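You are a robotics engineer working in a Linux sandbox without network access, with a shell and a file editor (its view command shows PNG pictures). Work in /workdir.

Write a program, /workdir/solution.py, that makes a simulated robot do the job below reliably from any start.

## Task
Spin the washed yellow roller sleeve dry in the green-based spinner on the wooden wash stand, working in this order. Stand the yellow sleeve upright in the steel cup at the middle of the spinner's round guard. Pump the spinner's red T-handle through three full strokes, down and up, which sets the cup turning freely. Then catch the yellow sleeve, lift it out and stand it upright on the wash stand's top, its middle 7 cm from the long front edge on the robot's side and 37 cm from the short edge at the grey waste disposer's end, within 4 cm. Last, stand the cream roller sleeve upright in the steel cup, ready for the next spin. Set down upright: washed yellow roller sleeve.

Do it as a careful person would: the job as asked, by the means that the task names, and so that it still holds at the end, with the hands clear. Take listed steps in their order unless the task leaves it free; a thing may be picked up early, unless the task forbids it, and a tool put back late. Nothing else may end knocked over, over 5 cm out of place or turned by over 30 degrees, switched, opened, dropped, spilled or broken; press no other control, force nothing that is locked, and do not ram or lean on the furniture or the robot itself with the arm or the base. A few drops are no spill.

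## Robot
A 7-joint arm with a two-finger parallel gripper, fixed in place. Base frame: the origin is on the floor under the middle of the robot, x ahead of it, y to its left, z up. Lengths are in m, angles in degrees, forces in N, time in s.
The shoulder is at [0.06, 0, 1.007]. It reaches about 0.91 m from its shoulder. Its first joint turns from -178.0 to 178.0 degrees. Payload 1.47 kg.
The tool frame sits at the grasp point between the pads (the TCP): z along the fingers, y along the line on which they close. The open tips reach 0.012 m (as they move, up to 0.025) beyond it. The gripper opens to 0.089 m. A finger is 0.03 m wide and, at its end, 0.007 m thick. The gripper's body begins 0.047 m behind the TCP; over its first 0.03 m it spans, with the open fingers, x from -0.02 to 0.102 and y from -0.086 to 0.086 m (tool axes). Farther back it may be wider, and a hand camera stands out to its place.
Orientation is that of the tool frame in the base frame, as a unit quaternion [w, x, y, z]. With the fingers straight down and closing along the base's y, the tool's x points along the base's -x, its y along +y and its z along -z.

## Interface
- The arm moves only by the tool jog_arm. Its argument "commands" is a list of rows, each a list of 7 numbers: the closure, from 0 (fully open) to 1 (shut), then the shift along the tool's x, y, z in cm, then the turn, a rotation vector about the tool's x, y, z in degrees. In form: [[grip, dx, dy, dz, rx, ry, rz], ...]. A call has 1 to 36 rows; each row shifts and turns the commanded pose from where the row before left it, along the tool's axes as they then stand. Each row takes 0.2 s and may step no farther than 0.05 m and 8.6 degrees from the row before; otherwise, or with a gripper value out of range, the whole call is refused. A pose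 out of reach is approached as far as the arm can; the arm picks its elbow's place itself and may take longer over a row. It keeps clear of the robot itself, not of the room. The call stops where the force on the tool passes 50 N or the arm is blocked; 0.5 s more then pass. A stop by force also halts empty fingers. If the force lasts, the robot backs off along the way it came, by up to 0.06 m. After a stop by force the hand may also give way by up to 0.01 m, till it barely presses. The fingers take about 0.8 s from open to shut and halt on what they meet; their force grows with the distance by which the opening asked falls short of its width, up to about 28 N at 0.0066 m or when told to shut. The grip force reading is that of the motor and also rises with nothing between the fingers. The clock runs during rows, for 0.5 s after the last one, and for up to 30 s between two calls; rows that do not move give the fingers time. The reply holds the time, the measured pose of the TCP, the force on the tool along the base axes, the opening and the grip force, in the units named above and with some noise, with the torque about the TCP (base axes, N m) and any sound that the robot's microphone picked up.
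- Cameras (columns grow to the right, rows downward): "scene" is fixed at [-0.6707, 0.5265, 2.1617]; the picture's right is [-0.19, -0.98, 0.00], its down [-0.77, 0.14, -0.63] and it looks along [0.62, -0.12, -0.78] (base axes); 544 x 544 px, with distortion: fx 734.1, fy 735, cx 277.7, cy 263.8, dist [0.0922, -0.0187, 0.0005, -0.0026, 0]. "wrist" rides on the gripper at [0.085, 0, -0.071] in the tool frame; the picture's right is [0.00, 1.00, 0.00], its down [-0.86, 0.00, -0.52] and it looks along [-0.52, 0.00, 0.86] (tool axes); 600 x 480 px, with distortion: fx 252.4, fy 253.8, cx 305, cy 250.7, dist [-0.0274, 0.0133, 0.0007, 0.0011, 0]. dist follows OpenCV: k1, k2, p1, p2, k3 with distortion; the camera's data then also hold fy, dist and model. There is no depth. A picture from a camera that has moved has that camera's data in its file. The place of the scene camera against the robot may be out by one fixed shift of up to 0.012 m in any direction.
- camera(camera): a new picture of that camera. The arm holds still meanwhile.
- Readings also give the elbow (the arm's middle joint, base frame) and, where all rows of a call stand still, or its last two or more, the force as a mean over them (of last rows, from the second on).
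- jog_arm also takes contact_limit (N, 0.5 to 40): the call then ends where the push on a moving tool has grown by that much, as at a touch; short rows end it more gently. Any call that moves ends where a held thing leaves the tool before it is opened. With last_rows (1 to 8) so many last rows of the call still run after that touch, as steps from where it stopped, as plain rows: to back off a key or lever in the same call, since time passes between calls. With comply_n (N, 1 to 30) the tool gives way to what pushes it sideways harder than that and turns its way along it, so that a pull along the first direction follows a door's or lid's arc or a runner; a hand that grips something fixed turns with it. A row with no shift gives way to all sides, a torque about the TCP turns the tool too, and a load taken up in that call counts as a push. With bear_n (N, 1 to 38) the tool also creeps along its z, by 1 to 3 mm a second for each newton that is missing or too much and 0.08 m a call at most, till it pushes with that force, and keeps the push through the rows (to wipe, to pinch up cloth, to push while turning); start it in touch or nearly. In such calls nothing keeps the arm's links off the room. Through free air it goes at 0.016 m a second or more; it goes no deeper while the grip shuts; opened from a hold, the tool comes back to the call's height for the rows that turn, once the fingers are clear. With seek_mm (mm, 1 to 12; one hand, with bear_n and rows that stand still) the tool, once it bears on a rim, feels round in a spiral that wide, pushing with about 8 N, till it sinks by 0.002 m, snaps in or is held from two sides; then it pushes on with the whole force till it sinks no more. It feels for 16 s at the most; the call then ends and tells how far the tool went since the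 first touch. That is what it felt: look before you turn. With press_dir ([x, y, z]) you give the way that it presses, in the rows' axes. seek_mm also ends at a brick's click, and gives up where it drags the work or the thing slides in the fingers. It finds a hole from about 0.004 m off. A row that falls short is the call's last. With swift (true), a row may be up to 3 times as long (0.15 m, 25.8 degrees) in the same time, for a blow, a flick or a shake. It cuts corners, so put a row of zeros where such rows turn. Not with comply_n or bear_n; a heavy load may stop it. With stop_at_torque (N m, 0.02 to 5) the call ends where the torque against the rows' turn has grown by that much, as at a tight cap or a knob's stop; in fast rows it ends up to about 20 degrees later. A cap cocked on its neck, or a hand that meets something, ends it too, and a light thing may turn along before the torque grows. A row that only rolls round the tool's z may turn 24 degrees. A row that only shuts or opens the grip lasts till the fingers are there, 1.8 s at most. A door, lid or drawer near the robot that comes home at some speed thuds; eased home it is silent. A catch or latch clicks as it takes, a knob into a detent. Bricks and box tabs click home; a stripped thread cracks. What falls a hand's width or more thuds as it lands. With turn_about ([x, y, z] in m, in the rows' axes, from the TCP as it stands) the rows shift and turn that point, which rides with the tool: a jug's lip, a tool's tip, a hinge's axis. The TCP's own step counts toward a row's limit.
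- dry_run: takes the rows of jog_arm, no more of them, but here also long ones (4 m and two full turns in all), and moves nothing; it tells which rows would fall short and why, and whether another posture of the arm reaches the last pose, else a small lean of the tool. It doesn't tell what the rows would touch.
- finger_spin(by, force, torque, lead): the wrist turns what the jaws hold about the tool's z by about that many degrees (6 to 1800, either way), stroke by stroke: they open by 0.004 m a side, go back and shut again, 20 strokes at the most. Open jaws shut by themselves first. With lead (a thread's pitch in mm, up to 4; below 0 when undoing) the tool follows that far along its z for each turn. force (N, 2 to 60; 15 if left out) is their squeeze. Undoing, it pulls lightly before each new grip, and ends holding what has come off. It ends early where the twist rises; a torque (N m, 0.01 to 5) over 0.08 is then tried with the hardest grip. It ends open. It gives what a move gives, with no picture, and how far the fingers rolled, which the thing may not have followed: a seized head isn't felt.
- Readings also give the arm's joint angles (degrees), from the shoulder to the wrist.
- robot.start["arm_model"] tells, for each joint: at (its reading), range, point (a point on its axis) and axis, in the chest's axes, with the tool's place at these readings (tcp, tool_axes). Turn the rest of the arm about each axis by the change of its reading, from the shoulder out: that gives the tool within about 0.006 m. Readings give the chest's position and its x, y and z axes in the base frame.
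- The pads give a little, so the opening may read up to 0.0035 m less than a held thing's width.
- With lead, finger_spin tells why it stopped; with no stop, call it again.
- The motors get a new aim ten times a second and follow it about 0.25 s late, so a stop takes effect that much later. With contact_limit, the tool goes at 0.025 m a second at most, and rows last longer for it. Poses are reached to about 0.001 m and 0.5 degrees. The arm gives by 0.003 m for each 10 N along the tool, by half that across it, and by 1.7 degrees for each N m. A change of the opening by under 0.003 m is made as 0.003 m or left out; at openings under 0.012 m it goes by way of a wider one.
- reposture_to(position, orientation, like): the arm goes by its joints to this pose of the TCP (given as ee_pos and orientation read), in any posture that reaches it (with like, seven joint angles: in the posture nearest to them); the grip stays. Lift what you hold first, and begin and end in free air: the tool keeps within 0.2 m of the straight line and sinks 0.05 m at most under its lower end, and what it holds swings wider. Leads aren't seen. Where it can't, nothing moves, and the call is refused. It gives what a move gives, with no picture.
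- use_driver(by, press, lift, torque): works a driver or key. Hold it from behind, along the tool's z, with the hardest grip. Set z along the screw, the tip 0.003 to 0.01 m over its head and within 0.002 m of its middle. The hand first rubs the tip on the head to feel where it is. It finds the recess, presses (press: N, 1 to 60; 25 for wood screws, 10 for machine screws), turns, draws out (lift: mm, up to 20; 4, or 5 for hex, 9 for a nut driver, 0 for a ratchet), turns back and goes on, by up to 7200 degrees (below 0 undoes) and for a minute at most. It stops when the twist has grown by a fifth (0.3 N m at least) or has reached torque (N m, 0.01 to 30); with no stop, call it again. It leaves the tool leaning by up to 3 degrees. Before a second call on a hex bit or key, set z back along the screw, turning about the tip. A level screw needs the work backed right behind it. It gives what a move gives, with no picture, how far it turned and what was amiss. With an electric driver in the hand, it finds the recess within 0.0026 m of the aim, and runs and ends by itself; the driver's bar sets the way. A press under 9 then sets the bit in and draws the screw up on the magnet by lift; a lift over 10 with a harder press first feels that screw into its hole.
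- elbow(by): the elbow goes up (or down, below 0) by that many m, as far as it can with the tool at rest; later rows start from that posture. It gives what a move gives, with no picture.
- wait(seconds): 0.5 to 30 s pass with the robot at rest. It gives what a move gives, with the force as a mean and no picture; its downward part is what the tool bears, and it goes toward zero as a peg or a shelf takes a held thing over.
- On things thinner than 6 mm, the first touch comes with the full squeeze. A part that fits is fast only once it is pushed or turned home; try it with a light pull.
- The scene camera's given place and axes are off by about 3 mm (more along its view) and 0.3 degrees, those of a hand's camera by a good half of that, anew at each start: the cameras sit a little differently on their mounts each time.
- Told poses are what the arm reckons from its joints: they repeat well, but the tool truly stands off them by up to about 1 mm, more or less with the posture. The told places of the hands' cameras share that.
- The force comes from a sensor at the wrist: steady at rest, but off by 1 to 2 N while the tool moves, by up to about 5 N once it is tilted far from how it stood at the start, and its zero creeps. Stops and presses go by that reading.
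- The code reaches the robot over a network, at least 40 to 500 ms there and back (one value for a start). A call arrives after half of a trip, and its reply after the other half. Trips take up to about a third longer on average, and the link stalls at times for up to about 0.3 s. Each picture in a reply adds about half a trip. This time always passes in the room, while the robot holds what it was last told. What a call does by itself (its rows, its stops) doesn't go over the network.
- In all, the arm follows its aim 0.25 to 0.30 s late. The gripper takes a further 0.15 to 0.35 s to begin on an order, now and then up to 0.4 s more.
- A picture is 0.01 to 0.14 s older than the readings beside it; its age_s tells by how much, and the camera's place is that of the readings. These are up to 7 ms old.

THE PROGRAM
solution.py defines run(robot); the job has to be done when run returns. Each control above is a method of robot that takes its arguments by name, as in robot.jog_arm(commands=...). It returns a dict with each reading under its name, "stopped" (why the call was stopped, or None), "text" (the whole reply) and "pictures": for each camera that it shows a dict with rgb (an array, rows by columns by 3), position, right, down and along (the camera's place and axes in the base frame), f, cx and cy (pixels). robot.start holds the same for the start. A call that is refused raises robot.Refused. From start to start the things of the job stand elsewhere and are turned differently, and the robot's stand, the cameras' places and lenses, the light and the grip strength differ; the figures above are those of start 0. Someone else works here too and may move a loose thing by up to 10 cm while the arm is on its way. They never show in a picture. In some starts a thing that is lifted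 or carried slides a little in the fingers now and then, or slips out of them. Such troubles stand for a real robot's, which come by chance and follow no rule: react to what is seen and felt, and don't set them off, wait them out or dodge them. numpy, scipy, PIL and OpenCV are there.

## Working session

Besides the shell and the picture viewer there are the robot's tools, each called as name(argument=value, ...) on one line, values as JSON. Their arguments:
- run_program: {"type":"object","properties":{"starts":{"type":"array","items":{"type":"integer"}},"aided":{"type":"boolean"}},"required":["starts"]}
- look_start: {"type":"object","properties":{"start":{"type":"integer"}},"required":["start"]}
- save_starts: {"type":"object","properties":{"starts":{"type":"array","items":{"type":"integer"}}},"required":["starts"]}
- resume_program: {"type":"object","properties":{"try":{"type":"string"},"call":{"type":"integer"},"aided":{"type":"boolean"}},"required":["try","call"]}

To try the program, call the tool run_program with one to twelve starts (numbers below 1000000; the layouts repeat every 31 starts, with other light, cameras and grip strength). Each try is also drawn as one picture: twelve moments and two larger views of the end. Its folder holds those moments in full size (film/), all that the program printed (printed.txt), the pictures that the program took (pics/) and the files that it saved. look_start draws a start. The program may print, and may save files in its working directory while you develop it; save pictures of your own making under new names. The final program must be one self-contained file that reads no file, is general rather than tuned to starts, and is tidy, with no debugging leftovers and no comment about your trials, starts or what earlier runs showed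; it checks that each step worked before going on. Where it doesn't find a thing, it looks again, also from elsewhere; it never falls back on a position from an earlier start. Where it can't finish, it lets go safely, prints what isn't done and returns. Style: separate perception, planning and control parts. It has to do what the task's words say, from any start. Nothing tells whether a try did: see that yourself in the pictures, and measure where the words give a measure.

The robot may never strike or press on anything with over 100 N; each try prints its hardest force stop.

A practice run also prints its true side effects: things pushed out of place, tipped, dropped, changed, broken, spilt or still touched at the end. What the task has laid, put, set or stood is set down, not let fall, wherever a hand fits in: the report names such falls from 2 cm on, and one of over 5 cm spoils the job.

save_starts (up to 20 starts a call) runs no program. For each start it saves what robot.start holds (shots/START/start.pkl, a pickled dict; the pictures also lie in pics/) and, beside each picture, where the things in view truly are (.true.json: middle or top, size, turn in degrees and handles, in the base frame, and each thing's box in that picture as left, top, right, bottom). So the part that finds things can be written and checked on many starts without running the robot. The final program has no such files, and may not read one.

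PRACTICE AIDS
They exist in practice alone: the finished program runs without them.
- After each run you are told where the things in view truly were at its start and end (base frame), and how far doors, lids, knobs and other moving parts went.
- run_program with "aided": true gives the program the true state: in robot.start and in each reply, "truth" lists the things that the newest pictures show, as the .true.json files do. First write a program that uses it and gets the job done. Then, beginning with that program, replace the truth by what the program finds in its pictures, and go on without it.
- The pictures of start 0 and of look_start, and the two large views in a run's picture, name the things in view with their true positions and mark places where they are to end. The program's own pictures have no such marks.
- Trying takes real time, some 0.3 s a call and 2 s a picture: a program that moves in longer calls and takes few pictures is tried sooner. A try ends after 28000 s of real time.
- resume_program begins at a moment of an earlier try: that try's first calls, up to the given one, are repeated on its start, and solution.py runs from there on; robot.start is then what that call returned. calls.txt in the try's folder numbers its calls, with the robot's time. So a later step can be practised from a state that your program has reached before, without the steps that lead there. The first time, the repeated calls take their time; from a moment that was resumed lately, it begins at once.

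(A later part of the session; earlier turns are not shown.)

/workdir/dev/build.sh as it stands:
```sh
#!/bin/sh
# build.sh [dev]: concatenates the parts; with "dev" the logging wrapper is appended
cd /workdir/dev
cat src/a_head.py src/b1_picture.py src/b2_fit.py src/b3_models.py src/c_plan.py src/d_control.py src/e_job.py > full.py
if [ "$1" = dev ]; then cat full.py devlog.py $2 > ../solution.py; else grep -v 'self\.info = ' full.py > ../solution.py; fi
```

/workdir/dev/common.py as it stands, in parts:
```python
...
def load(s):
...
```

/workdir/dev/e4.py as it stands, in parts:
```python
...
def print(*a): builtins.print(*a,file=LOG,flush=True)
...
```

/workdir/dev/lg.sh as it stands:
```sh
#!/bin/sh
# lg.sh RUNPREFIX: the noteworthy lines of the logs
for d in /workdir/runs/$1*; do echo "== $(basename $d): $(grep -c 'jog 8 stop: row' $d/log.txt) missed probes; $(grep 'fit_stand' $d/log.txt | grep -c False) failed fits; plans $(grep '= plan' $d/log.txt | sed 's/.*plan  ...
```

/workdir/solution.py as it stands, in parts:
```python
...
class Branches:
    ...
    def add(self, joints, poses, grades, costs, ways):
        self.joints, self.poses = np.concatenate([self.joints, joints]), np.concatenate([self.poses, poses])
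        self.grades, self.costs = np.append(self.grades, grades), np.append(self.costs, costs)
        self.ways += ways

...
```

```bash
cd /workdir; dev/lg.sh 031_; grep -v "ncc 0.[0-6]. slide.*XXX" runs/031_start2/log.txt | sed -n '20,140p' | cut -c1-150
```

```text
== 031_start2: 6 missed probes; 0 failed fits; plans 0.9387 0.9392  minshare 0.42 0.88  search 0.8941 0.9059  ncc 0.58 sq 2.1 3.9  slide -1.1 Fmax 1.3
  23.2 c10        ! sight_sleeve Setback('the yellow sleeve is not where it was seen')
  23.2 c10      ! grip Setback('the yellow sleeve is not where it was seen')
  23.2 c10    ! transfer Setback('the yellow sleeve is not where it was seen')
== 031_start3: 0 missed probes; 0 failed fits; plans 0.9206 0.9522  minshare 0.02 0.88  search 0.8235 0.8941  ncc 0.66 sq 4.9 5.7  slide 0.1 Fmax 1.3
  26.1 c12        ! sight_sleeve Setback('the yellow sleeve is not where it was seen')
  26.1 c12      ! grip Setback('the yellow sleeve is not where it was seen')
  26.1 c12    ! transfer Setback('the yellow sleeve is not where it was seen')
== 031_start4: 0 missed probes; 0 failed fits; plans 0.8562 0.8771  minshare 0.01 0.74  search 0.8305 0.9059  ncc 0.60 sq 3.7 4.7  slide -0.1 Fmax 
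  31.1 c13        ! sight_sleeve Setback('the yellow sleeve is not where it was seen')
  31.1 c13      ! grip Setback('the yellow sleeve is not where it was seen')
  31.1 c13    ! transfer Setback('the yellow sleeve is not where it was seen')
== 031_start5: 0 missed probes; 0 failed fits; plans 0.9986 0.9996  minshare 0.02 0.94  search 0.8941 0.9176  ncc 0.83 sq 4.1 4.6  slide -0.2 Fmax 0.3
  15.5 c10        ! sight_sleeve Setback('the yellow sleeve is not where it was seen')
  15.5 c10      ! grip Setback('the yellow sleeve is not where it was seen')
  15.5 c10    ! transfer Setback('the yellow sleeve is not where it was seen')
== 031_start6: 0 missed probes; 0 failed fits; plans 0.9345 0.9475  minshare 0.02 1.00  search 0.9059 0.9059  ncc 0.72 sq 5.3 5.7  slide -0.0 Fmax -0.3
  21.4 c10        ! sight_sleeve Setback('the yellow sleeve is not where it was seen')
  21.4 c10      ! grip Setback('the yellow sleeve is not where it was seen')
  21.4 c10    ! transfer Setback('the yellow sleeve is not where it was seen')
== 031_start7: 0 missed probes; 0 failed fits; plans 0.8541 0.9596  minshare 0.25 0.85  search 0.7882 0.8824  ncc 0.75 sq 2.0 2.8  slide -0.2 Fmax 0.9
  29.2 c12        ! sight_sleeve Setback('the yellow sleeve is not where it was seen')
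  29.2 c12      ! grip Setback('the yellow sleeve is not where it was seen')
  29.2 c12    ! transfer Setback('the yellow sleeve is not where it was seen')
  17.1 c8   > put yellow [-0.25  -0.02   0.952]
  17.1 c8     = plan [1, 0.9387, 11.6696] vias [0, 1] (0.6s)
  17.1 c8     > transfer yellow []
  23.2 c9       > grip yellow P[ 0.0661 -0.1866  1.1506]
  23.2 c10            fit_sleeve yellow pic5 shift [ 0.0116 -0.0037] share 0.42
  23.2 c10        ! sight_sleeve Setback('the yellow sleeve is not where it was seen')
  23.2 c10      ! grip Setback('the yellow sleeve is not where it was seen')
  23.2 c10    ! transfer Setback('the yellow sleeve is not where it was seen')
  23.2 c10    > look_over
  23.2 c10      > view arr(7, 3) [0.3500, 0.6000]
  23.2 c10        = plan [1, 0.9757, 2.7772] vias [0, 0] (0.5s)
  29.6 c13      = search_sleeve yellow pic6 True [1.0000] [ 0.0217 -0.1691  0.9   ] (0.2s)
  29.6 c13      = search_sleeve cream pic6 True [0.9059] [-0.2748 -0.1732  0.9   ] (0.0s)
  29.6 c13    = plan [1, 0.9392, 10.2064] vias [0, 0] (0.7s)
  29.6 c13    > transfer yellow []
  35.1 c14      > grip yellow P[ 0.1224 -0.2076  1.144 ]
  35.1 c15            fit_sleeve yellow pic7 shift [ 0.0019 -0.0019] share 0.90
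  35.1 c15        = sight_sleeve yellow [ 0.0236 -0.171   0.9   ] base [0.475  0.0327 0.9   ] (0.0s)
  37.7 c17            fit_sleeve yellow pic8 shift [-0.0019  0.0008] share 0.88
  37.7 c17        = sight_sleeve yellow [ 0.0217 -0.1702  0.9   ] base [0.4742 0.0347 0.9   ] (0.0s)
  41.8 c19        = set_gap 0.039 gap 0.0397 force 4.8 (0.0s)
  41.8 c19        = feels_something True gap 0.0397 force 4.8 (0.0s)
  41.8 c25        jog 5 stop: row 1: the held thing left the tool F [ 0.4 -0.1  0.5] z 1.0981 []
  43.3 c26      = follow pic14 ncc 0.58 slide 0.0 tilt 0.0 dfoot -0.0 gap 0.0403 sq 3.7 (0.6s)
  43.3 c31      = follow pic19 ncc 0.76 slide 0.5 tilt -0.2 dfoot -0.1 gap 0.0403 sq 3.7 (0.6s)
  47.3 c33      = follow pic20 ncc 0.60 slide 0.5 tilt -0.2 dfoot -0.1 gap 0.0403 sq 3.6 (0.6s)
  47.3 c38      = follow pic25 ncc 0.76 slide 0.6 tilt -0.2 dfoot -0.3 gap 0.0403 sq 3.6 (0.6s)
  51.3 c40        = follow pic26 ncc 0.58 slide 0.6 tilt -0.2 dfoot -0.3 gap 0.0403 sq 3.2 (0.6s)
  51.3 c45        = follow pic31 ncc 0.73 slide 0.8 tilt 0.0 dfoot 0.0 gap 0.0403 sq 3.2 (0.6s)
  51.3 c45      = bring aim [ 0.0217 -0.1702  0.96  ] foot [ 0.0197 -0.1685  0.9602] lean 0.4 heater 197 (1.4s)
  57.1 c47        = follow pic32 ncc 0.62 slide 0.8 tilt 0.0 dfoot 0.0 gap 0.0403 sq 3.9 (0.6s)
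  57.1 c52        = follow pic37 ncc 0.73 slide 0.5 tilt -0.4 dfoot -0.8 gap 0.0403 sq 3.9 (0.6s)
  57.1 c52      = bring aim [-0.1351 -0.1421  1.154 ] foot [-0.1344 -0.1427  1.1526] lean -0.5 heater 56 (1.4s)
  61.5 c54        = follow pic38 ncc 0.62 slide 0.5 tilt -0.4 dfoot -0.8 gap 0.0403 sq 3.1 (0.6s)
  61.5 c59        = follow pic43 ncc 0.73 slide 0.6 tilt -0.2 dfoot -0.3 gap 0.0403 sq 3.1 (0.6s)
  61.5 c59      = bring aim [-0.1351 -0.1421  1.0625] foot [-0.1347 -0.1427  1.0627] lean -0.6 heater 92 (1.3s)
  66.4 c61        = follow pic44 ncc 0.62 slide 0.6 tilt -0.2 dfoot -0.3 gap 0.0403 sq 3.5 (0.6s)
  66.4 c66        = follow pic49 ncc 0.74 slide 0.8 tilt 0.1 dfoot 0.3 gap 0.0403 sq 3.5 (0.6s)
  66.4 c66      = bring aim [-0.2426 -0.0401  1.0625] foot [-0.2426 -0.0395  1.0629] lean -0.3 heater 27 (1.3s)
  66.4 c67          jog 5 stop: row 5: the held thing left the tool F [-0.2 -0.3  0.4] z 1.2334 []
  70.2 c68        = follow pic50 ncc 0.62 slide 0.8 tilt 0.1 dfoot 0.3 gap 0.0399 sq 3.0 (0.6s)
  70.2 c73        = follow pic55 ncc 0.74 slide -1.1 tilt -0.5 dfoot -1.0 gap 0.0399 sq 3.0 (0.6s)
  73.5 c75        = follow pic56 ncc 0.65 slide -1.1 tilt -0.5 dfoot -1.0 gap 0.0399 sq 2.8 (0.6s)
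  73.5 c80        = follow pic61 ncc 0.73 slide -1.0 tilt -0.2 dfoot -0.2 gap 0.0399 sq 2.8 (0.6s)
  73.5 c80      = bring aim [-0.25  -0.02   1.038] foot [-0.2499 -0.0192  1.0379] lean -0.6 heater 15 (2.6s)
  73.5 c80      > set_down P[-0.25  -0.02   0.952]
  73.5 c80        > feel_for_cup P[-0.25  -0.02   0.952]
  77.3 c82            = follow pic62 ncc 0.61 slide -1.0 tilt -0.2 dfoot -0.2 gap 0.0399 sq 3.2 (0.6s)
  77.3 c87            = follow pic67 ncc 0.73 slide -1.1 tilt -0.5 dfoot -1.1 gap 0.0399 sq 3.2 (0.6s)
  77.3 c87          = bring aim [-0.25  -0.02   1.029] foot [-0.25   -0.0209  1.0294] lean -0.9 heater 22 (1.4s)
  80.7 c89            jog 8 stop: row 6: touch F [-0.1 -0.2  1.3] z 1.2191 []
  83.6 c91          = follow pic68 ncc 0.64 slide -1.1 tilt -0.5 dfoot -1.1 gap 0.0399 sq 2.5 (0.6s)
  83.6 c96          = follow pic73 ncc 0.74 slide -1.0 tilt -0.1 dfoot 0.1 gap 0.0399 sq 2.5 (0.6s)
  87.1 c98            = follow pic74 ncc 0.63 slide -1.0 tilt -0.1 dfoot 0.1 gap 0.0399 sq 2.5 (0.6s)
  87.1 c103           = follow pic79 ncc 0.73 slide -1.0 tilt -0.1 dfoot 0.3 gap 0.0399 sq 2.5 (0.7s)
  87.1 c103         = bring aim [-0.2488 -0.0233  1.029 ] foot [-0.2488 -0.0225  1.0285] lean -0.4 heater 25 (1.4s)
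  90.5 c105           jog 8 stop: row 6: touch F [-0.2  0.1  0.5] z 1.2188 []
  93.4 c107         = follow pic80 ncc 0.62 slide -1.0 tilt -0.1 dfoot 0.3 gap 0.0399 sq 2.9 (0.7s)
  93.4 c112         = follow pic85 ncc 0.74 slide -0.9 tilt -0.1 dfoot 0.1 gap 0.0399 sq 2.9 (0.7s)
  97.3 c114           = follow pic86 ncc 0.64 slide -0.9 tilt -0.1 dfoot 0.1 gap 0.0399 sq 3.1 (0.7s)
  97.3 c119           = follow pic91 ncc 0.74 slide -1.0 tilt -0.3 dfoot -0.6 gap 0.0399 sq 3.1 (0.7s)
  97.3 c119         = bring aim [-0.2512 -0.0167  1.029 ] foot [-0.2512 -0.0178  1.029 ] lean -0.8 heater 20 (1.4s)
 100.7 c121           jog 8 stop: row 6: touch F [-0.3 -0.5  0.7] z 1.2192 []
 103.6 c123         = follow pic92 ncc 0.63 slide -1.0 tilt -0.3 dfoot -0.6 gap 0.0399 sq 2.7 (0.7s)
 103.6 c128         = follow pic97 ncc 0.73 slide -0.9 tilt -0.1 dfoot 0.0 gap 0.0399 sq 2.7 (0.6s)
 107.1 c130           = follow pic98 ncc 0.63 slide -0.9 tilt -0.1 dfoot 0.0 gap 0.0399 sq 2.1 (0.6s)
 107.1 c135           = follow pic103 ncc 0.74 slide -1.1 tilt -0.5 dfoot -0.8 gap 0.0399 sq 2.1 (0.6s)
 107.1 c135         = bring aim [-0.25  -0.02   1.029] foot [-0.2496 -0.0207  1.0288] lean -0.9 heater 22 (1.3s)
 110.4 c137           jog 8 stop: row 6: touch F [ 0.  -0.4  0.9] z 1.2189 []
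 113.3 c139         = follow pic104 ncc 0.64 slide -1.1 tilt -0.5 dfoot -0.8 gap 0.0399 sq 2.7 (0.6s)
 113.3 c144         = follow pic109 ncc 0.74 slide -1.1 tilt -0.4 dfoot -0.7 gap 0.0399 sq 2.7 (0.6s)
 116.5 c146           = follow pic110 ncc 0.63 slide -1.1 tilt -0.4 dfoot -0.7 gap 0.0399 sq 2.6 (0.6s)
 116.5 c151           = follow pic115 ncc 0.74 slide -1.0 tilt -0.3 dfoot -0.3 gap 0.0399 sq 2.6 (0.6s)
 116.5 c151         = bring aim [-0.2488 -0.0233  1.029 ] foot [-0.2489 -0.0224  1.0294] lean -0.7 heater 23 (1.3s)
 119.8 c153           jog 8 stop: row 6: touch F [-0.2  0.2  0.5] z 1.2188 []
 122.7 c155         = follow pic116 ncc 0.61 slide -1.0 tilt -0.3 dfoot -0.3 gap 0.0399 sq 3.0 (0.7s)
 122.7 c160         = follow pic121 ncc 0.74 slide -0.7 tilt 0.2 dfoot 0.9 gap 0.0399 sq 3.0 (0.6s)
 126.2 c162           = follow pic122 ncc 0.66 slide -0.8 tilt -0.1 dfoot 0.0 gap 0.0399 sq 3.2 (0.6s)
 126.2 c162         = bring aim [-0.2512 -0.0167  1.029 ] foot [-0.2506 -0.0182  1.0288] lean -0.5 heater 21 (0.6s)
 128.0 c164           jog 8 stop: row 6: touch F [-0.3 -0.5  1.3] z 1.2188 []
 130.7 c166         = follow pic123 ncc 0.62 slide -0.8 tilt -0.1 dfoot 0.0 gap 0.0399 sq 3.2 (0.6s)
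 130.7 c171         = follow pic128 ncc 0.73 slide -0.9 tilt -0.3 dfoot -0.5 gap 0.0399 sq 3.2 (0.6s)
 134.1 c173           = follow pic129 ncc 0.64 slide -0.9 tilt -0.3 dfoot -0.5 gap 0.0399 sq 3.2 (0.6s)
 134.1 c178           = follow pic134 ncc 0.73 slide -0.9 tilt -0.3 dfoot -0.5 gap 0.0399 sq 3.2 (0.6s)
 134.1 c178         = bring aim [-0.2464 -0.0205  1.029 ] foot [-0.2472 -0.021   1.0298] lean -0.7 heater 22 (1.3s)
 137.4 c180           jog 8 stop:  F [-0.4 -0.4 -0.4] z 1.2101 []
 139.7 c180       > lower 0.9520
 139.7 c181           jog 18 stop: row 17: touch F [-0.4 -0.5  0.6] z 1.1489 []
 143.6 c181       = lower True foot [-0.2463 -0.0209  0.9518] (0.0s)
 143.6 c181     > release P[-0.2072 -0.1366  1.2034]
 146.0 c182       = set_gap 0.089 gap 0.0888 force 0.0 (0.0s)
 148.7 c183   > look_over
 148.7 c183     > view arr(7, 3) [0.3500, 0.6000]
 148.7 c183       = plan [1, 1.0000, 1.7858] vias [0] (0.3s)
 152.1 c185     = search_sleeve yellow pic135 True [0.9153] [-0.2463 -0.0215  0.952 ] (0.0s)
 152.1 c185     = search_sleeve cream pic135 True [0.9294] [-0.2753 -0.1744  0.9   ] (0.0s)
 152.1 c185 > let_go
 153.7 c186   = set_gap 0.089 gap 0.0888 force 0.1 (0.0s)
 153.7 c186 cpu 34
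```

```bash
cd /workdir; grep fit_stand runs/031_start2/log.txt; ls shots/2 shots/2/pics; head -c 700 shots/2/pics/*scene*.true.json; echo; python - <<'EOF'
import re,glob,json,numpy as np
def truth(s):
    for k in range(s%31,200,31):
        for f in glob.glob(f'/workdir/shots/{k}/pics/*.true.json'):
            d=json.load(open(f))
            return d
print(type(truth(2)))
EOF
```

```text
   4.3 c2     = fit_stand True [[48 24], [41 21]] cup(base) [0.3825 0.3321 0.952 ] yaw -44.98 (0.1s)
  13.0 c6     = fit_stand True [[137  68], [129  68]] cup(base) [0.3882 0.3329 0.952 ] yaw -44.98 (0.2s)
shots/2:
pics
start.pkl

shots/2/pics:
000_scene.json
000_scene.png
000_scene.true.json
000_wrist.json
000_wrist.png
000_wrist.true.json
{"time_s": 0.0, "things": [{"name": "washed roller sleeve", "centre": [0.474, 0.035, 1.014], "size": [0.06, 0.052, 0.228], "yaw": 60.0, "tilt": 0, "foot_top_z": [0.9, 1.128], "box": [272, 234, 304, 350]}, {"name": "roller spinner cup", "top": [0.389, 0.332, 0.952], "size": [0.064, 0.064], "yaw": -45.0}, {"name": "roller spinner plunger", "centre": [0.495, 0.226, 1.122], "handles": [[0.495, 0.226, 1.143]], "moves": "slides", "axis": [0.0, 0.0, -1.0], "now": -0.0, "shut_open": [0.0, 0.08], "box": [168, 239, 215, 300]}, {"name": "wash stand top", "top": [0.58, 0.17, 0.9], "size": [0.76, 0.36], "yaw": -45.0}, {"name": "roller sleeve", "centre": [0.262, 0.242, 1.014], "size": [0.06, 0.052, 0.228]
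<class 'dict'>
```

```bash
cd /workdir; cat > dev/s3.py <<'EOF'
import re,glob,json,numpy as np
def truth(s):
    for k in range(s%31,200,31):
        for f in glob.glob(f'/workdir/shots/{k}/pics/*.true.json'):
            for t in json.load(open(f))['things']:
                if t['name']=='wash stand top':
                    return np.array(t['top'][:2]),np.radians(t['yaw'])
E=[]
for f in sorted(glob.glob('/workdir/runs/02[69]*/log.txt')+glob.glob('/workdir/runs/03*/log.txt')):
    s=int(re.search(r'start(\d+)',f).group(1)); txt=open(f).read()
    tr=truth(s)
    if tr is None: continue
    top,yaw=tr
    R=np.array([[np.cos(yaw),-np.sin(yaw)],[np.sin(yaw),np.cos(yaw)]])
    cup=top+R@[-0.25,-0.02]
    m=re.findall(r'fit_stand True .* cup\(base\) \[(.*?)\]',txt)[-1]
    e=R.T@(np.array(m.split(),float)[:2]-cup)*1000
    # probes per feel_for_cup
    outs=[]
    for part in txt.split('> feel_for_cup')[1:]:
        part=part.split('> lower')[0]
        aims=re.findall(r'bring aim \[(.*?)\]',part)
        n=part.count('jog 8 stop: row')
        outs.append(n)
    E.append(e)
    print(f.split('/')[-2],np.round(e,1),outs)
print(np.mean(E,0),np.std(E,0))
EOF
python dev/s3.py
```

```text
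026_start142 [-0.2  0.2] [0, 0]
026_start144 [ 0.7 -0.2] [2, 0]
026_start145 [-0.2  0.3] [0, 0]
026_start147 [-0.7 -0.6] [0, 0]
026_start148 [-1.7 -0.8] [0, 0]
026_start149 [-0.2  0.4] [0, 0]
026_start150 [-1.7 -0.9] [0, 0]
026_start151 [ 0.7 -0.2] [0, 0]
026_start152 [-0.8 -0.1] [12, 0]
026_start153 [-0.1 -0. ] [0, 0]
026_start154 [-1.1 -0. ] [0, 0]
026_start96 [-0.4 -0. ] [3, 0]
029_start144 [ 0.4 -0.2] [0, 0]
029_start151 [ 0.7 -0.3] [0, 0]
029_start152 [-1.   0.1] [0, 0]
029_start155 [-0.   0.5] [0, 0]
029_start156 [-1.5 -2.1] [0, 0]
029_start157 [-0.2 -0.9] [0, 0]
029_start158 [ 0.2 -0.5] [0, 0]
029_start159 [ 0.2 -0.2] [1, 0]
029_start160 [-0.4  0.3] [0, 0]
029_start161 [-0.3 -0.1] [0, 0]
029_start162 [0.2 0. ] [0, 0]
029_start163 [-0.1 -1.4] [0, 0]
030_start152 [-0.8  0. ] [1, 0]
030_start156 [-1.  -1.6] [0, 0]
030_start164 [0.5 1.8] [0, 0]
030_start165 [-0.2 -1.1] [2, 0]
030_start166 [-0.4  1.1] [0, 0]
030_start167 [-0.5 -0.8] [0, 0]
030_start168 [0.2 0.7] [0, 0]
030_start169 [-0.2  0.3] [0, 0]
030_start170 [-0.3  0.1] [0, 0]
030_start171 [-1.4  0.9] [0, 0]
030_start172 [0.5 0.8] [0, 2]
030_start173 [-0.2 -0.2] [0, 0]
031_start2 [-0.8 -0.4] [6]
031_start3 [-2.2 -1.1] [0]
031_start4 [0.2 0.1] [0]
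031_start5 [0. 1.] [0]
031_start6 [-1.6 -0.4] [0]
031_start7 [-0.8 -0.4] [0]
[-0.38945532 -0.14347083] [0.70462781 0.73629512]
```

```bash
cd /workdir; cat > dev/s4.py <<'EOF'
import pickle,glob,numpy as np,re
np.set_printoptions(precision=2,suppress=True)
Y=[]
for d in sorted(glob.glob('/workdir/runs/029*')+glob.glob('/workdir/runs/03*')):
    rec=pickle.load(open(d+'/rec.pkl','rb'))
    seen=[]
    for r in rec:
        if r['held'] is not None:
            g=r['held'][0]
            if not any(np.allclose(g,x) for x in seen): seen.append(g)
    txt=open(d+'/log.txt').read()
    miss=[p.split('> release')[0].count('jog 8 stop: row') for p in txt.split('> grip')[1:] if 'feels_something True' in p]
    print(d.split('/')[-1],' | '.join(f"foot y {g[1,3]*1000:5.1f} pad y {(g[1,3]+g[1,2]*0.195)*1000:5.1f} m{m}" for g,m in zip(seen,miss)))
    Y+=[g[1,3]*1000 for g in seen]
print(np.std(Y))
EOF
python dev/s4.py
```

```text
029_start144 foot y   0.8 pad y   0.9 m0 | foot y  -0.5 pad y   0.4 m0 | foot y   0.8 pad y   0.7 m0
029_start151 foot y   1.0 pad y  -0.1 m0 | foot y   0.2 pad y   0.4 m0 | foot y   0.6 pad y   0.7 m0
029_start152 foot y   1.6 pad y   0.5 m0 | foot y   0.3 pad y  -0.2 m0 | foot y  -1.0 pad y   0.1 m0 | foot y   0.6 pad y   0.1 m0
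029_start155 foot y   0.4 pad y   0.1 m0 | foot y   0.2 pad y  -0.2 m0 | foot y  -0.7 pad y  -0.5 m0
029_start156 foot y   0.1 pad y  -0.0 m0 | foot y  -1.3 pad y  -0.4 m0 | foot y  -1.3 pad y  -0.3 m0 | foot y  -0.1 pad y  -0.4 m0 | foot y  -0.1 pad y  -0.0 m0
029_start157 foot y   0.5 pad y   0.4 m0 | foot y  -1.9 pad y  -0.5 m0 | foot y   0.8 pad y  -0.0 m0
029_start158 foot y  -0.1 pad y   0.1 m0 | foot y  -0.9 pad y  -0.5 m0 | foot y  -0.7 pad y  -0.2 m0
029_start159 foot y   0.4 pad y  -0.4 m1 | foot y   0.2 pad y   0.0 m0 | foot y  -0.4 pad y   0.2 m0
029_start160 foot y  -1.3 pad y  -0.2 m0 | foot y  -0.0 pad y  -0.3 m0 | foot y  -0.2 pad y   0.1 m0
029_start161 foot y   0.6 pad y   0.3 m0 | foot y  -0.6 pad y  -0.5 m0 | foot y  -0.2 pad y   0.1 m0
029_start162 foot y   1.2 pad y   0.3 m0 | foot y   0.1 pad y   0.2 m0 | foot y  -1.2 pad y   0.1 m0
029_start163 foot y  -1.0 pad y  -0.3 m0 | foot y   0.2 pad y   0.1 m0 | foot y  -0.9 pad y  -0.3 m0
030_start152 foot y  -0.2 pad y   0.6 m1 | foot y  -0.3 pad y   0.7 m0 | foot y   0.0 pad y   0.1 m0 | foot y  -0.2 pad y  -0.5 m0
030_start156 foot y   0.9 pad y  -0.1 m0 | foot y   0.5 pad y  -0.0 m0 | foot y  -0.2 pad y  -0.2 m0
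030_start164 foot y  -0.2 pad y  -0.2 m0 | foot y   1.5 pad y   0.4 m0 | foot y  -0.2 pad y   0.1 m0
030_start165 foot y  -1.0 pad y  -0.7 m2 | foot y  -0.7 pad y  -0.2 m0 | foot y  -1.3 pad y  -0.4 m0
030_start166 foot y  -1.1 pad y  -0.5 m0 | foot y  -0.1 pad y  -0.1 m0 | foot y  -0.3 pad y   0.0 m0
030_start167 foot y  -1.8 pad y  -0.5 m0 | foot y  -0.3 pad y   0.3 m0 | foot y  -1.1 pad y  -0.6 m0 | foot y  -1.4 pad y  -0.2 m0
030_start168 foot y  -0.3 pad y  -0.3 m0 | foot y  -0.3 pad y   0.1 m0 | foot y   0.2 pad y  -0.1 m0
030_start169 foot y  -1.3 pad y   0.0 m0 | foot y  -0.7 pad y  -0.8 m0 | foot y  -0.4 pad y   0.4 m0
030_start170 foot y   0.0 pad y  -0.5 m0 | foot y   1.5 pad y   0.6 m0 | foot y  -1.3 pad y  -0.3 m0
030_start171 foot y   0.0 pad y   0.5 m0 | foot y   0.7 pad y  -0.4 m0 | foot y  -0.1 pad y   0.3 m0
030_start172 foot y   0.6 pad y  -0.0 m0 | foot y  -1.1 pad y  -0.5 m0 | foot y   0.2 pad y  -0.1 m2
030_start173 foot y   0.3 pad y  -0.0 m0 | foot y  -1.3 pad y  -0.6 m0 | foot y  -0.8 pad y  -0.4 m0
031_start2 foot y   0.5 pad y  -0.3 m6
031_start3 foot y  -0.7 pad y  -0.8 m0
031_start4 foot y   0.8 pad y   0.6 m0
031_start5 foot y   1.0 pad y   0.2 m0
031_start6 foot y   0.0 pad y   0.0 m0
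031_start7 foot y   1.0 pad y   0.5 m0
0.7835870501831108
```

```bash
cd /workdir/dev; ./build.sh; cd /workdir; wc -l solution.py; awk 'length>120{print FILENAME": "FNR": "length}' solution.py; grep -n -B3 '^# =====' solution.py | head -70; grep -n "open(\|pickle\|print(\|info\|TODO\|debug" solution.py; python - <<'EOF'
import ast,re,collections
src=open('/workdir/solution.py').read()
tree=ast.parse(src)
words=collections.Counter(re.findall(r'\w+',src))
defs=set()
for n in ast.walk(tree):
    if isinstance(n,(ast.FunctionDef,ast.ClassDef)): defs.add(n.name)
    if isinstance(n,ast.Name) and isinstance(n.ctx,ast.Store): defs.add(n.id)
    if isinstance(n,ast.Attribute) and isinstance(n.ctx,ast.Store): defs.add(n.attr)
    if isinstance(n,ast.arg): defs.add(n.arg)
print('once only:',[d for d in defs if words[d]<2])
# locals and args never read
for f in ast.walk(tree):
    if isinstance(f,ast.FunctionDef):
        st={n.id for n in ast.walk(f) if isinstance(n,ast.Name) and isinstance(n.ctx,ast.Store)}|{a.arg for a in f.args.args}
        ld={n.id for n in ast.walk(f) if isinstance(n,ast.Name) and isinstance(n.ctx,ast.Load)}
        u=st-ld-{'_','self'}
        if u: print(f.name,u)
# blank lines
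L=src.split('\n')
for i,l in enumerate(L):
    if re.match(r'(def|class) ',l) and not (L[i-1]=='' and L[i-2]=='') : print('blank',i+1,l[:40],'|',L[i-2][:20])
    if l!=l.rstrip(): print('trail',i+1)
    if i>2 and l==''==L[i-1]==L[i-2]: print('triple',i+1)
EOF
python -m pycodestyle --version 2>&1 | head -1
```

```text
1453 solution.py
12-from scipy.ndimage import gaussian_filter1d
13-from scipy.spatial.transform import Rotation
14-
15:# ======================================================================================
16-# Measures of the things, and geometry
17:# ======================================================================================
--
105-    return pose(turn([0, 0, yaw]), [x, y, 0])
106-
107-
108:# ======================================================================================
109-# Perception
110:# ======================================================================================
--
503-            return False
504-        self.pose, self.slide = self.moved(*state[:3]), state[2]
505-        return True
506:# ======================================================================================
507-# Planning
508:# ======================================================================================
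--
984-    return best_routes([poses], np.minimum(tool_room(poses, poses, OPEN_HAND, solids) / 0.04, 1))
985-
986-
987:# ======================================================================================
988-# Control
989:# ======================================================================================
--
1064-    return [length / max(count, 1)] * count
1065-
1066-
1067:# ======================================================================================
1068-# The job
1069:# ======================================================================================
1361:                print(f"Trying again: {trouble}.")
1415:                print(f"Looking again: {trouble}.")
1451:            print(f"Stopped, as {trouble}. Not done: {'; '.join(words for words, _ in tasks[number:])}.")
1453:    print("Done: the yellow sleeve is spun and stands on the wash stand, the cream one stands in the cup.")
once only: ['run']
blank 112 def ramp(values, low, high): | # ==================
blank 510 def box(x, y, z): | # ==================
blank 991 class Hand: | # ==================
blank 1071 class Job: | # ==================
python3.13: No module named pycodestyle
```

```bash
cd /workdir/dev; printf '\n\n' >> src/b3_models.py; ./build.sh; cd /workdir; grep -n -B3 '^# Planning' solution.py; python -c "import solution; print('imports', solution.run)"; ls log.txt rec.pkl 2>&1; rm -rf __pycache__; cp solution.py dev/final_032.py; md5sum solution.py
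```

```text
506-
507-
508-# ======================================================================================
509:# Planning
imports <function run at 0x7fad07067a60>
ls: cannot access 'log.txt': No such file or directory
ls: cannot access 'rec.pkl': No such file or directory
3ec75a59049e00ae453ffa4abcf0db2d  solution.py
```

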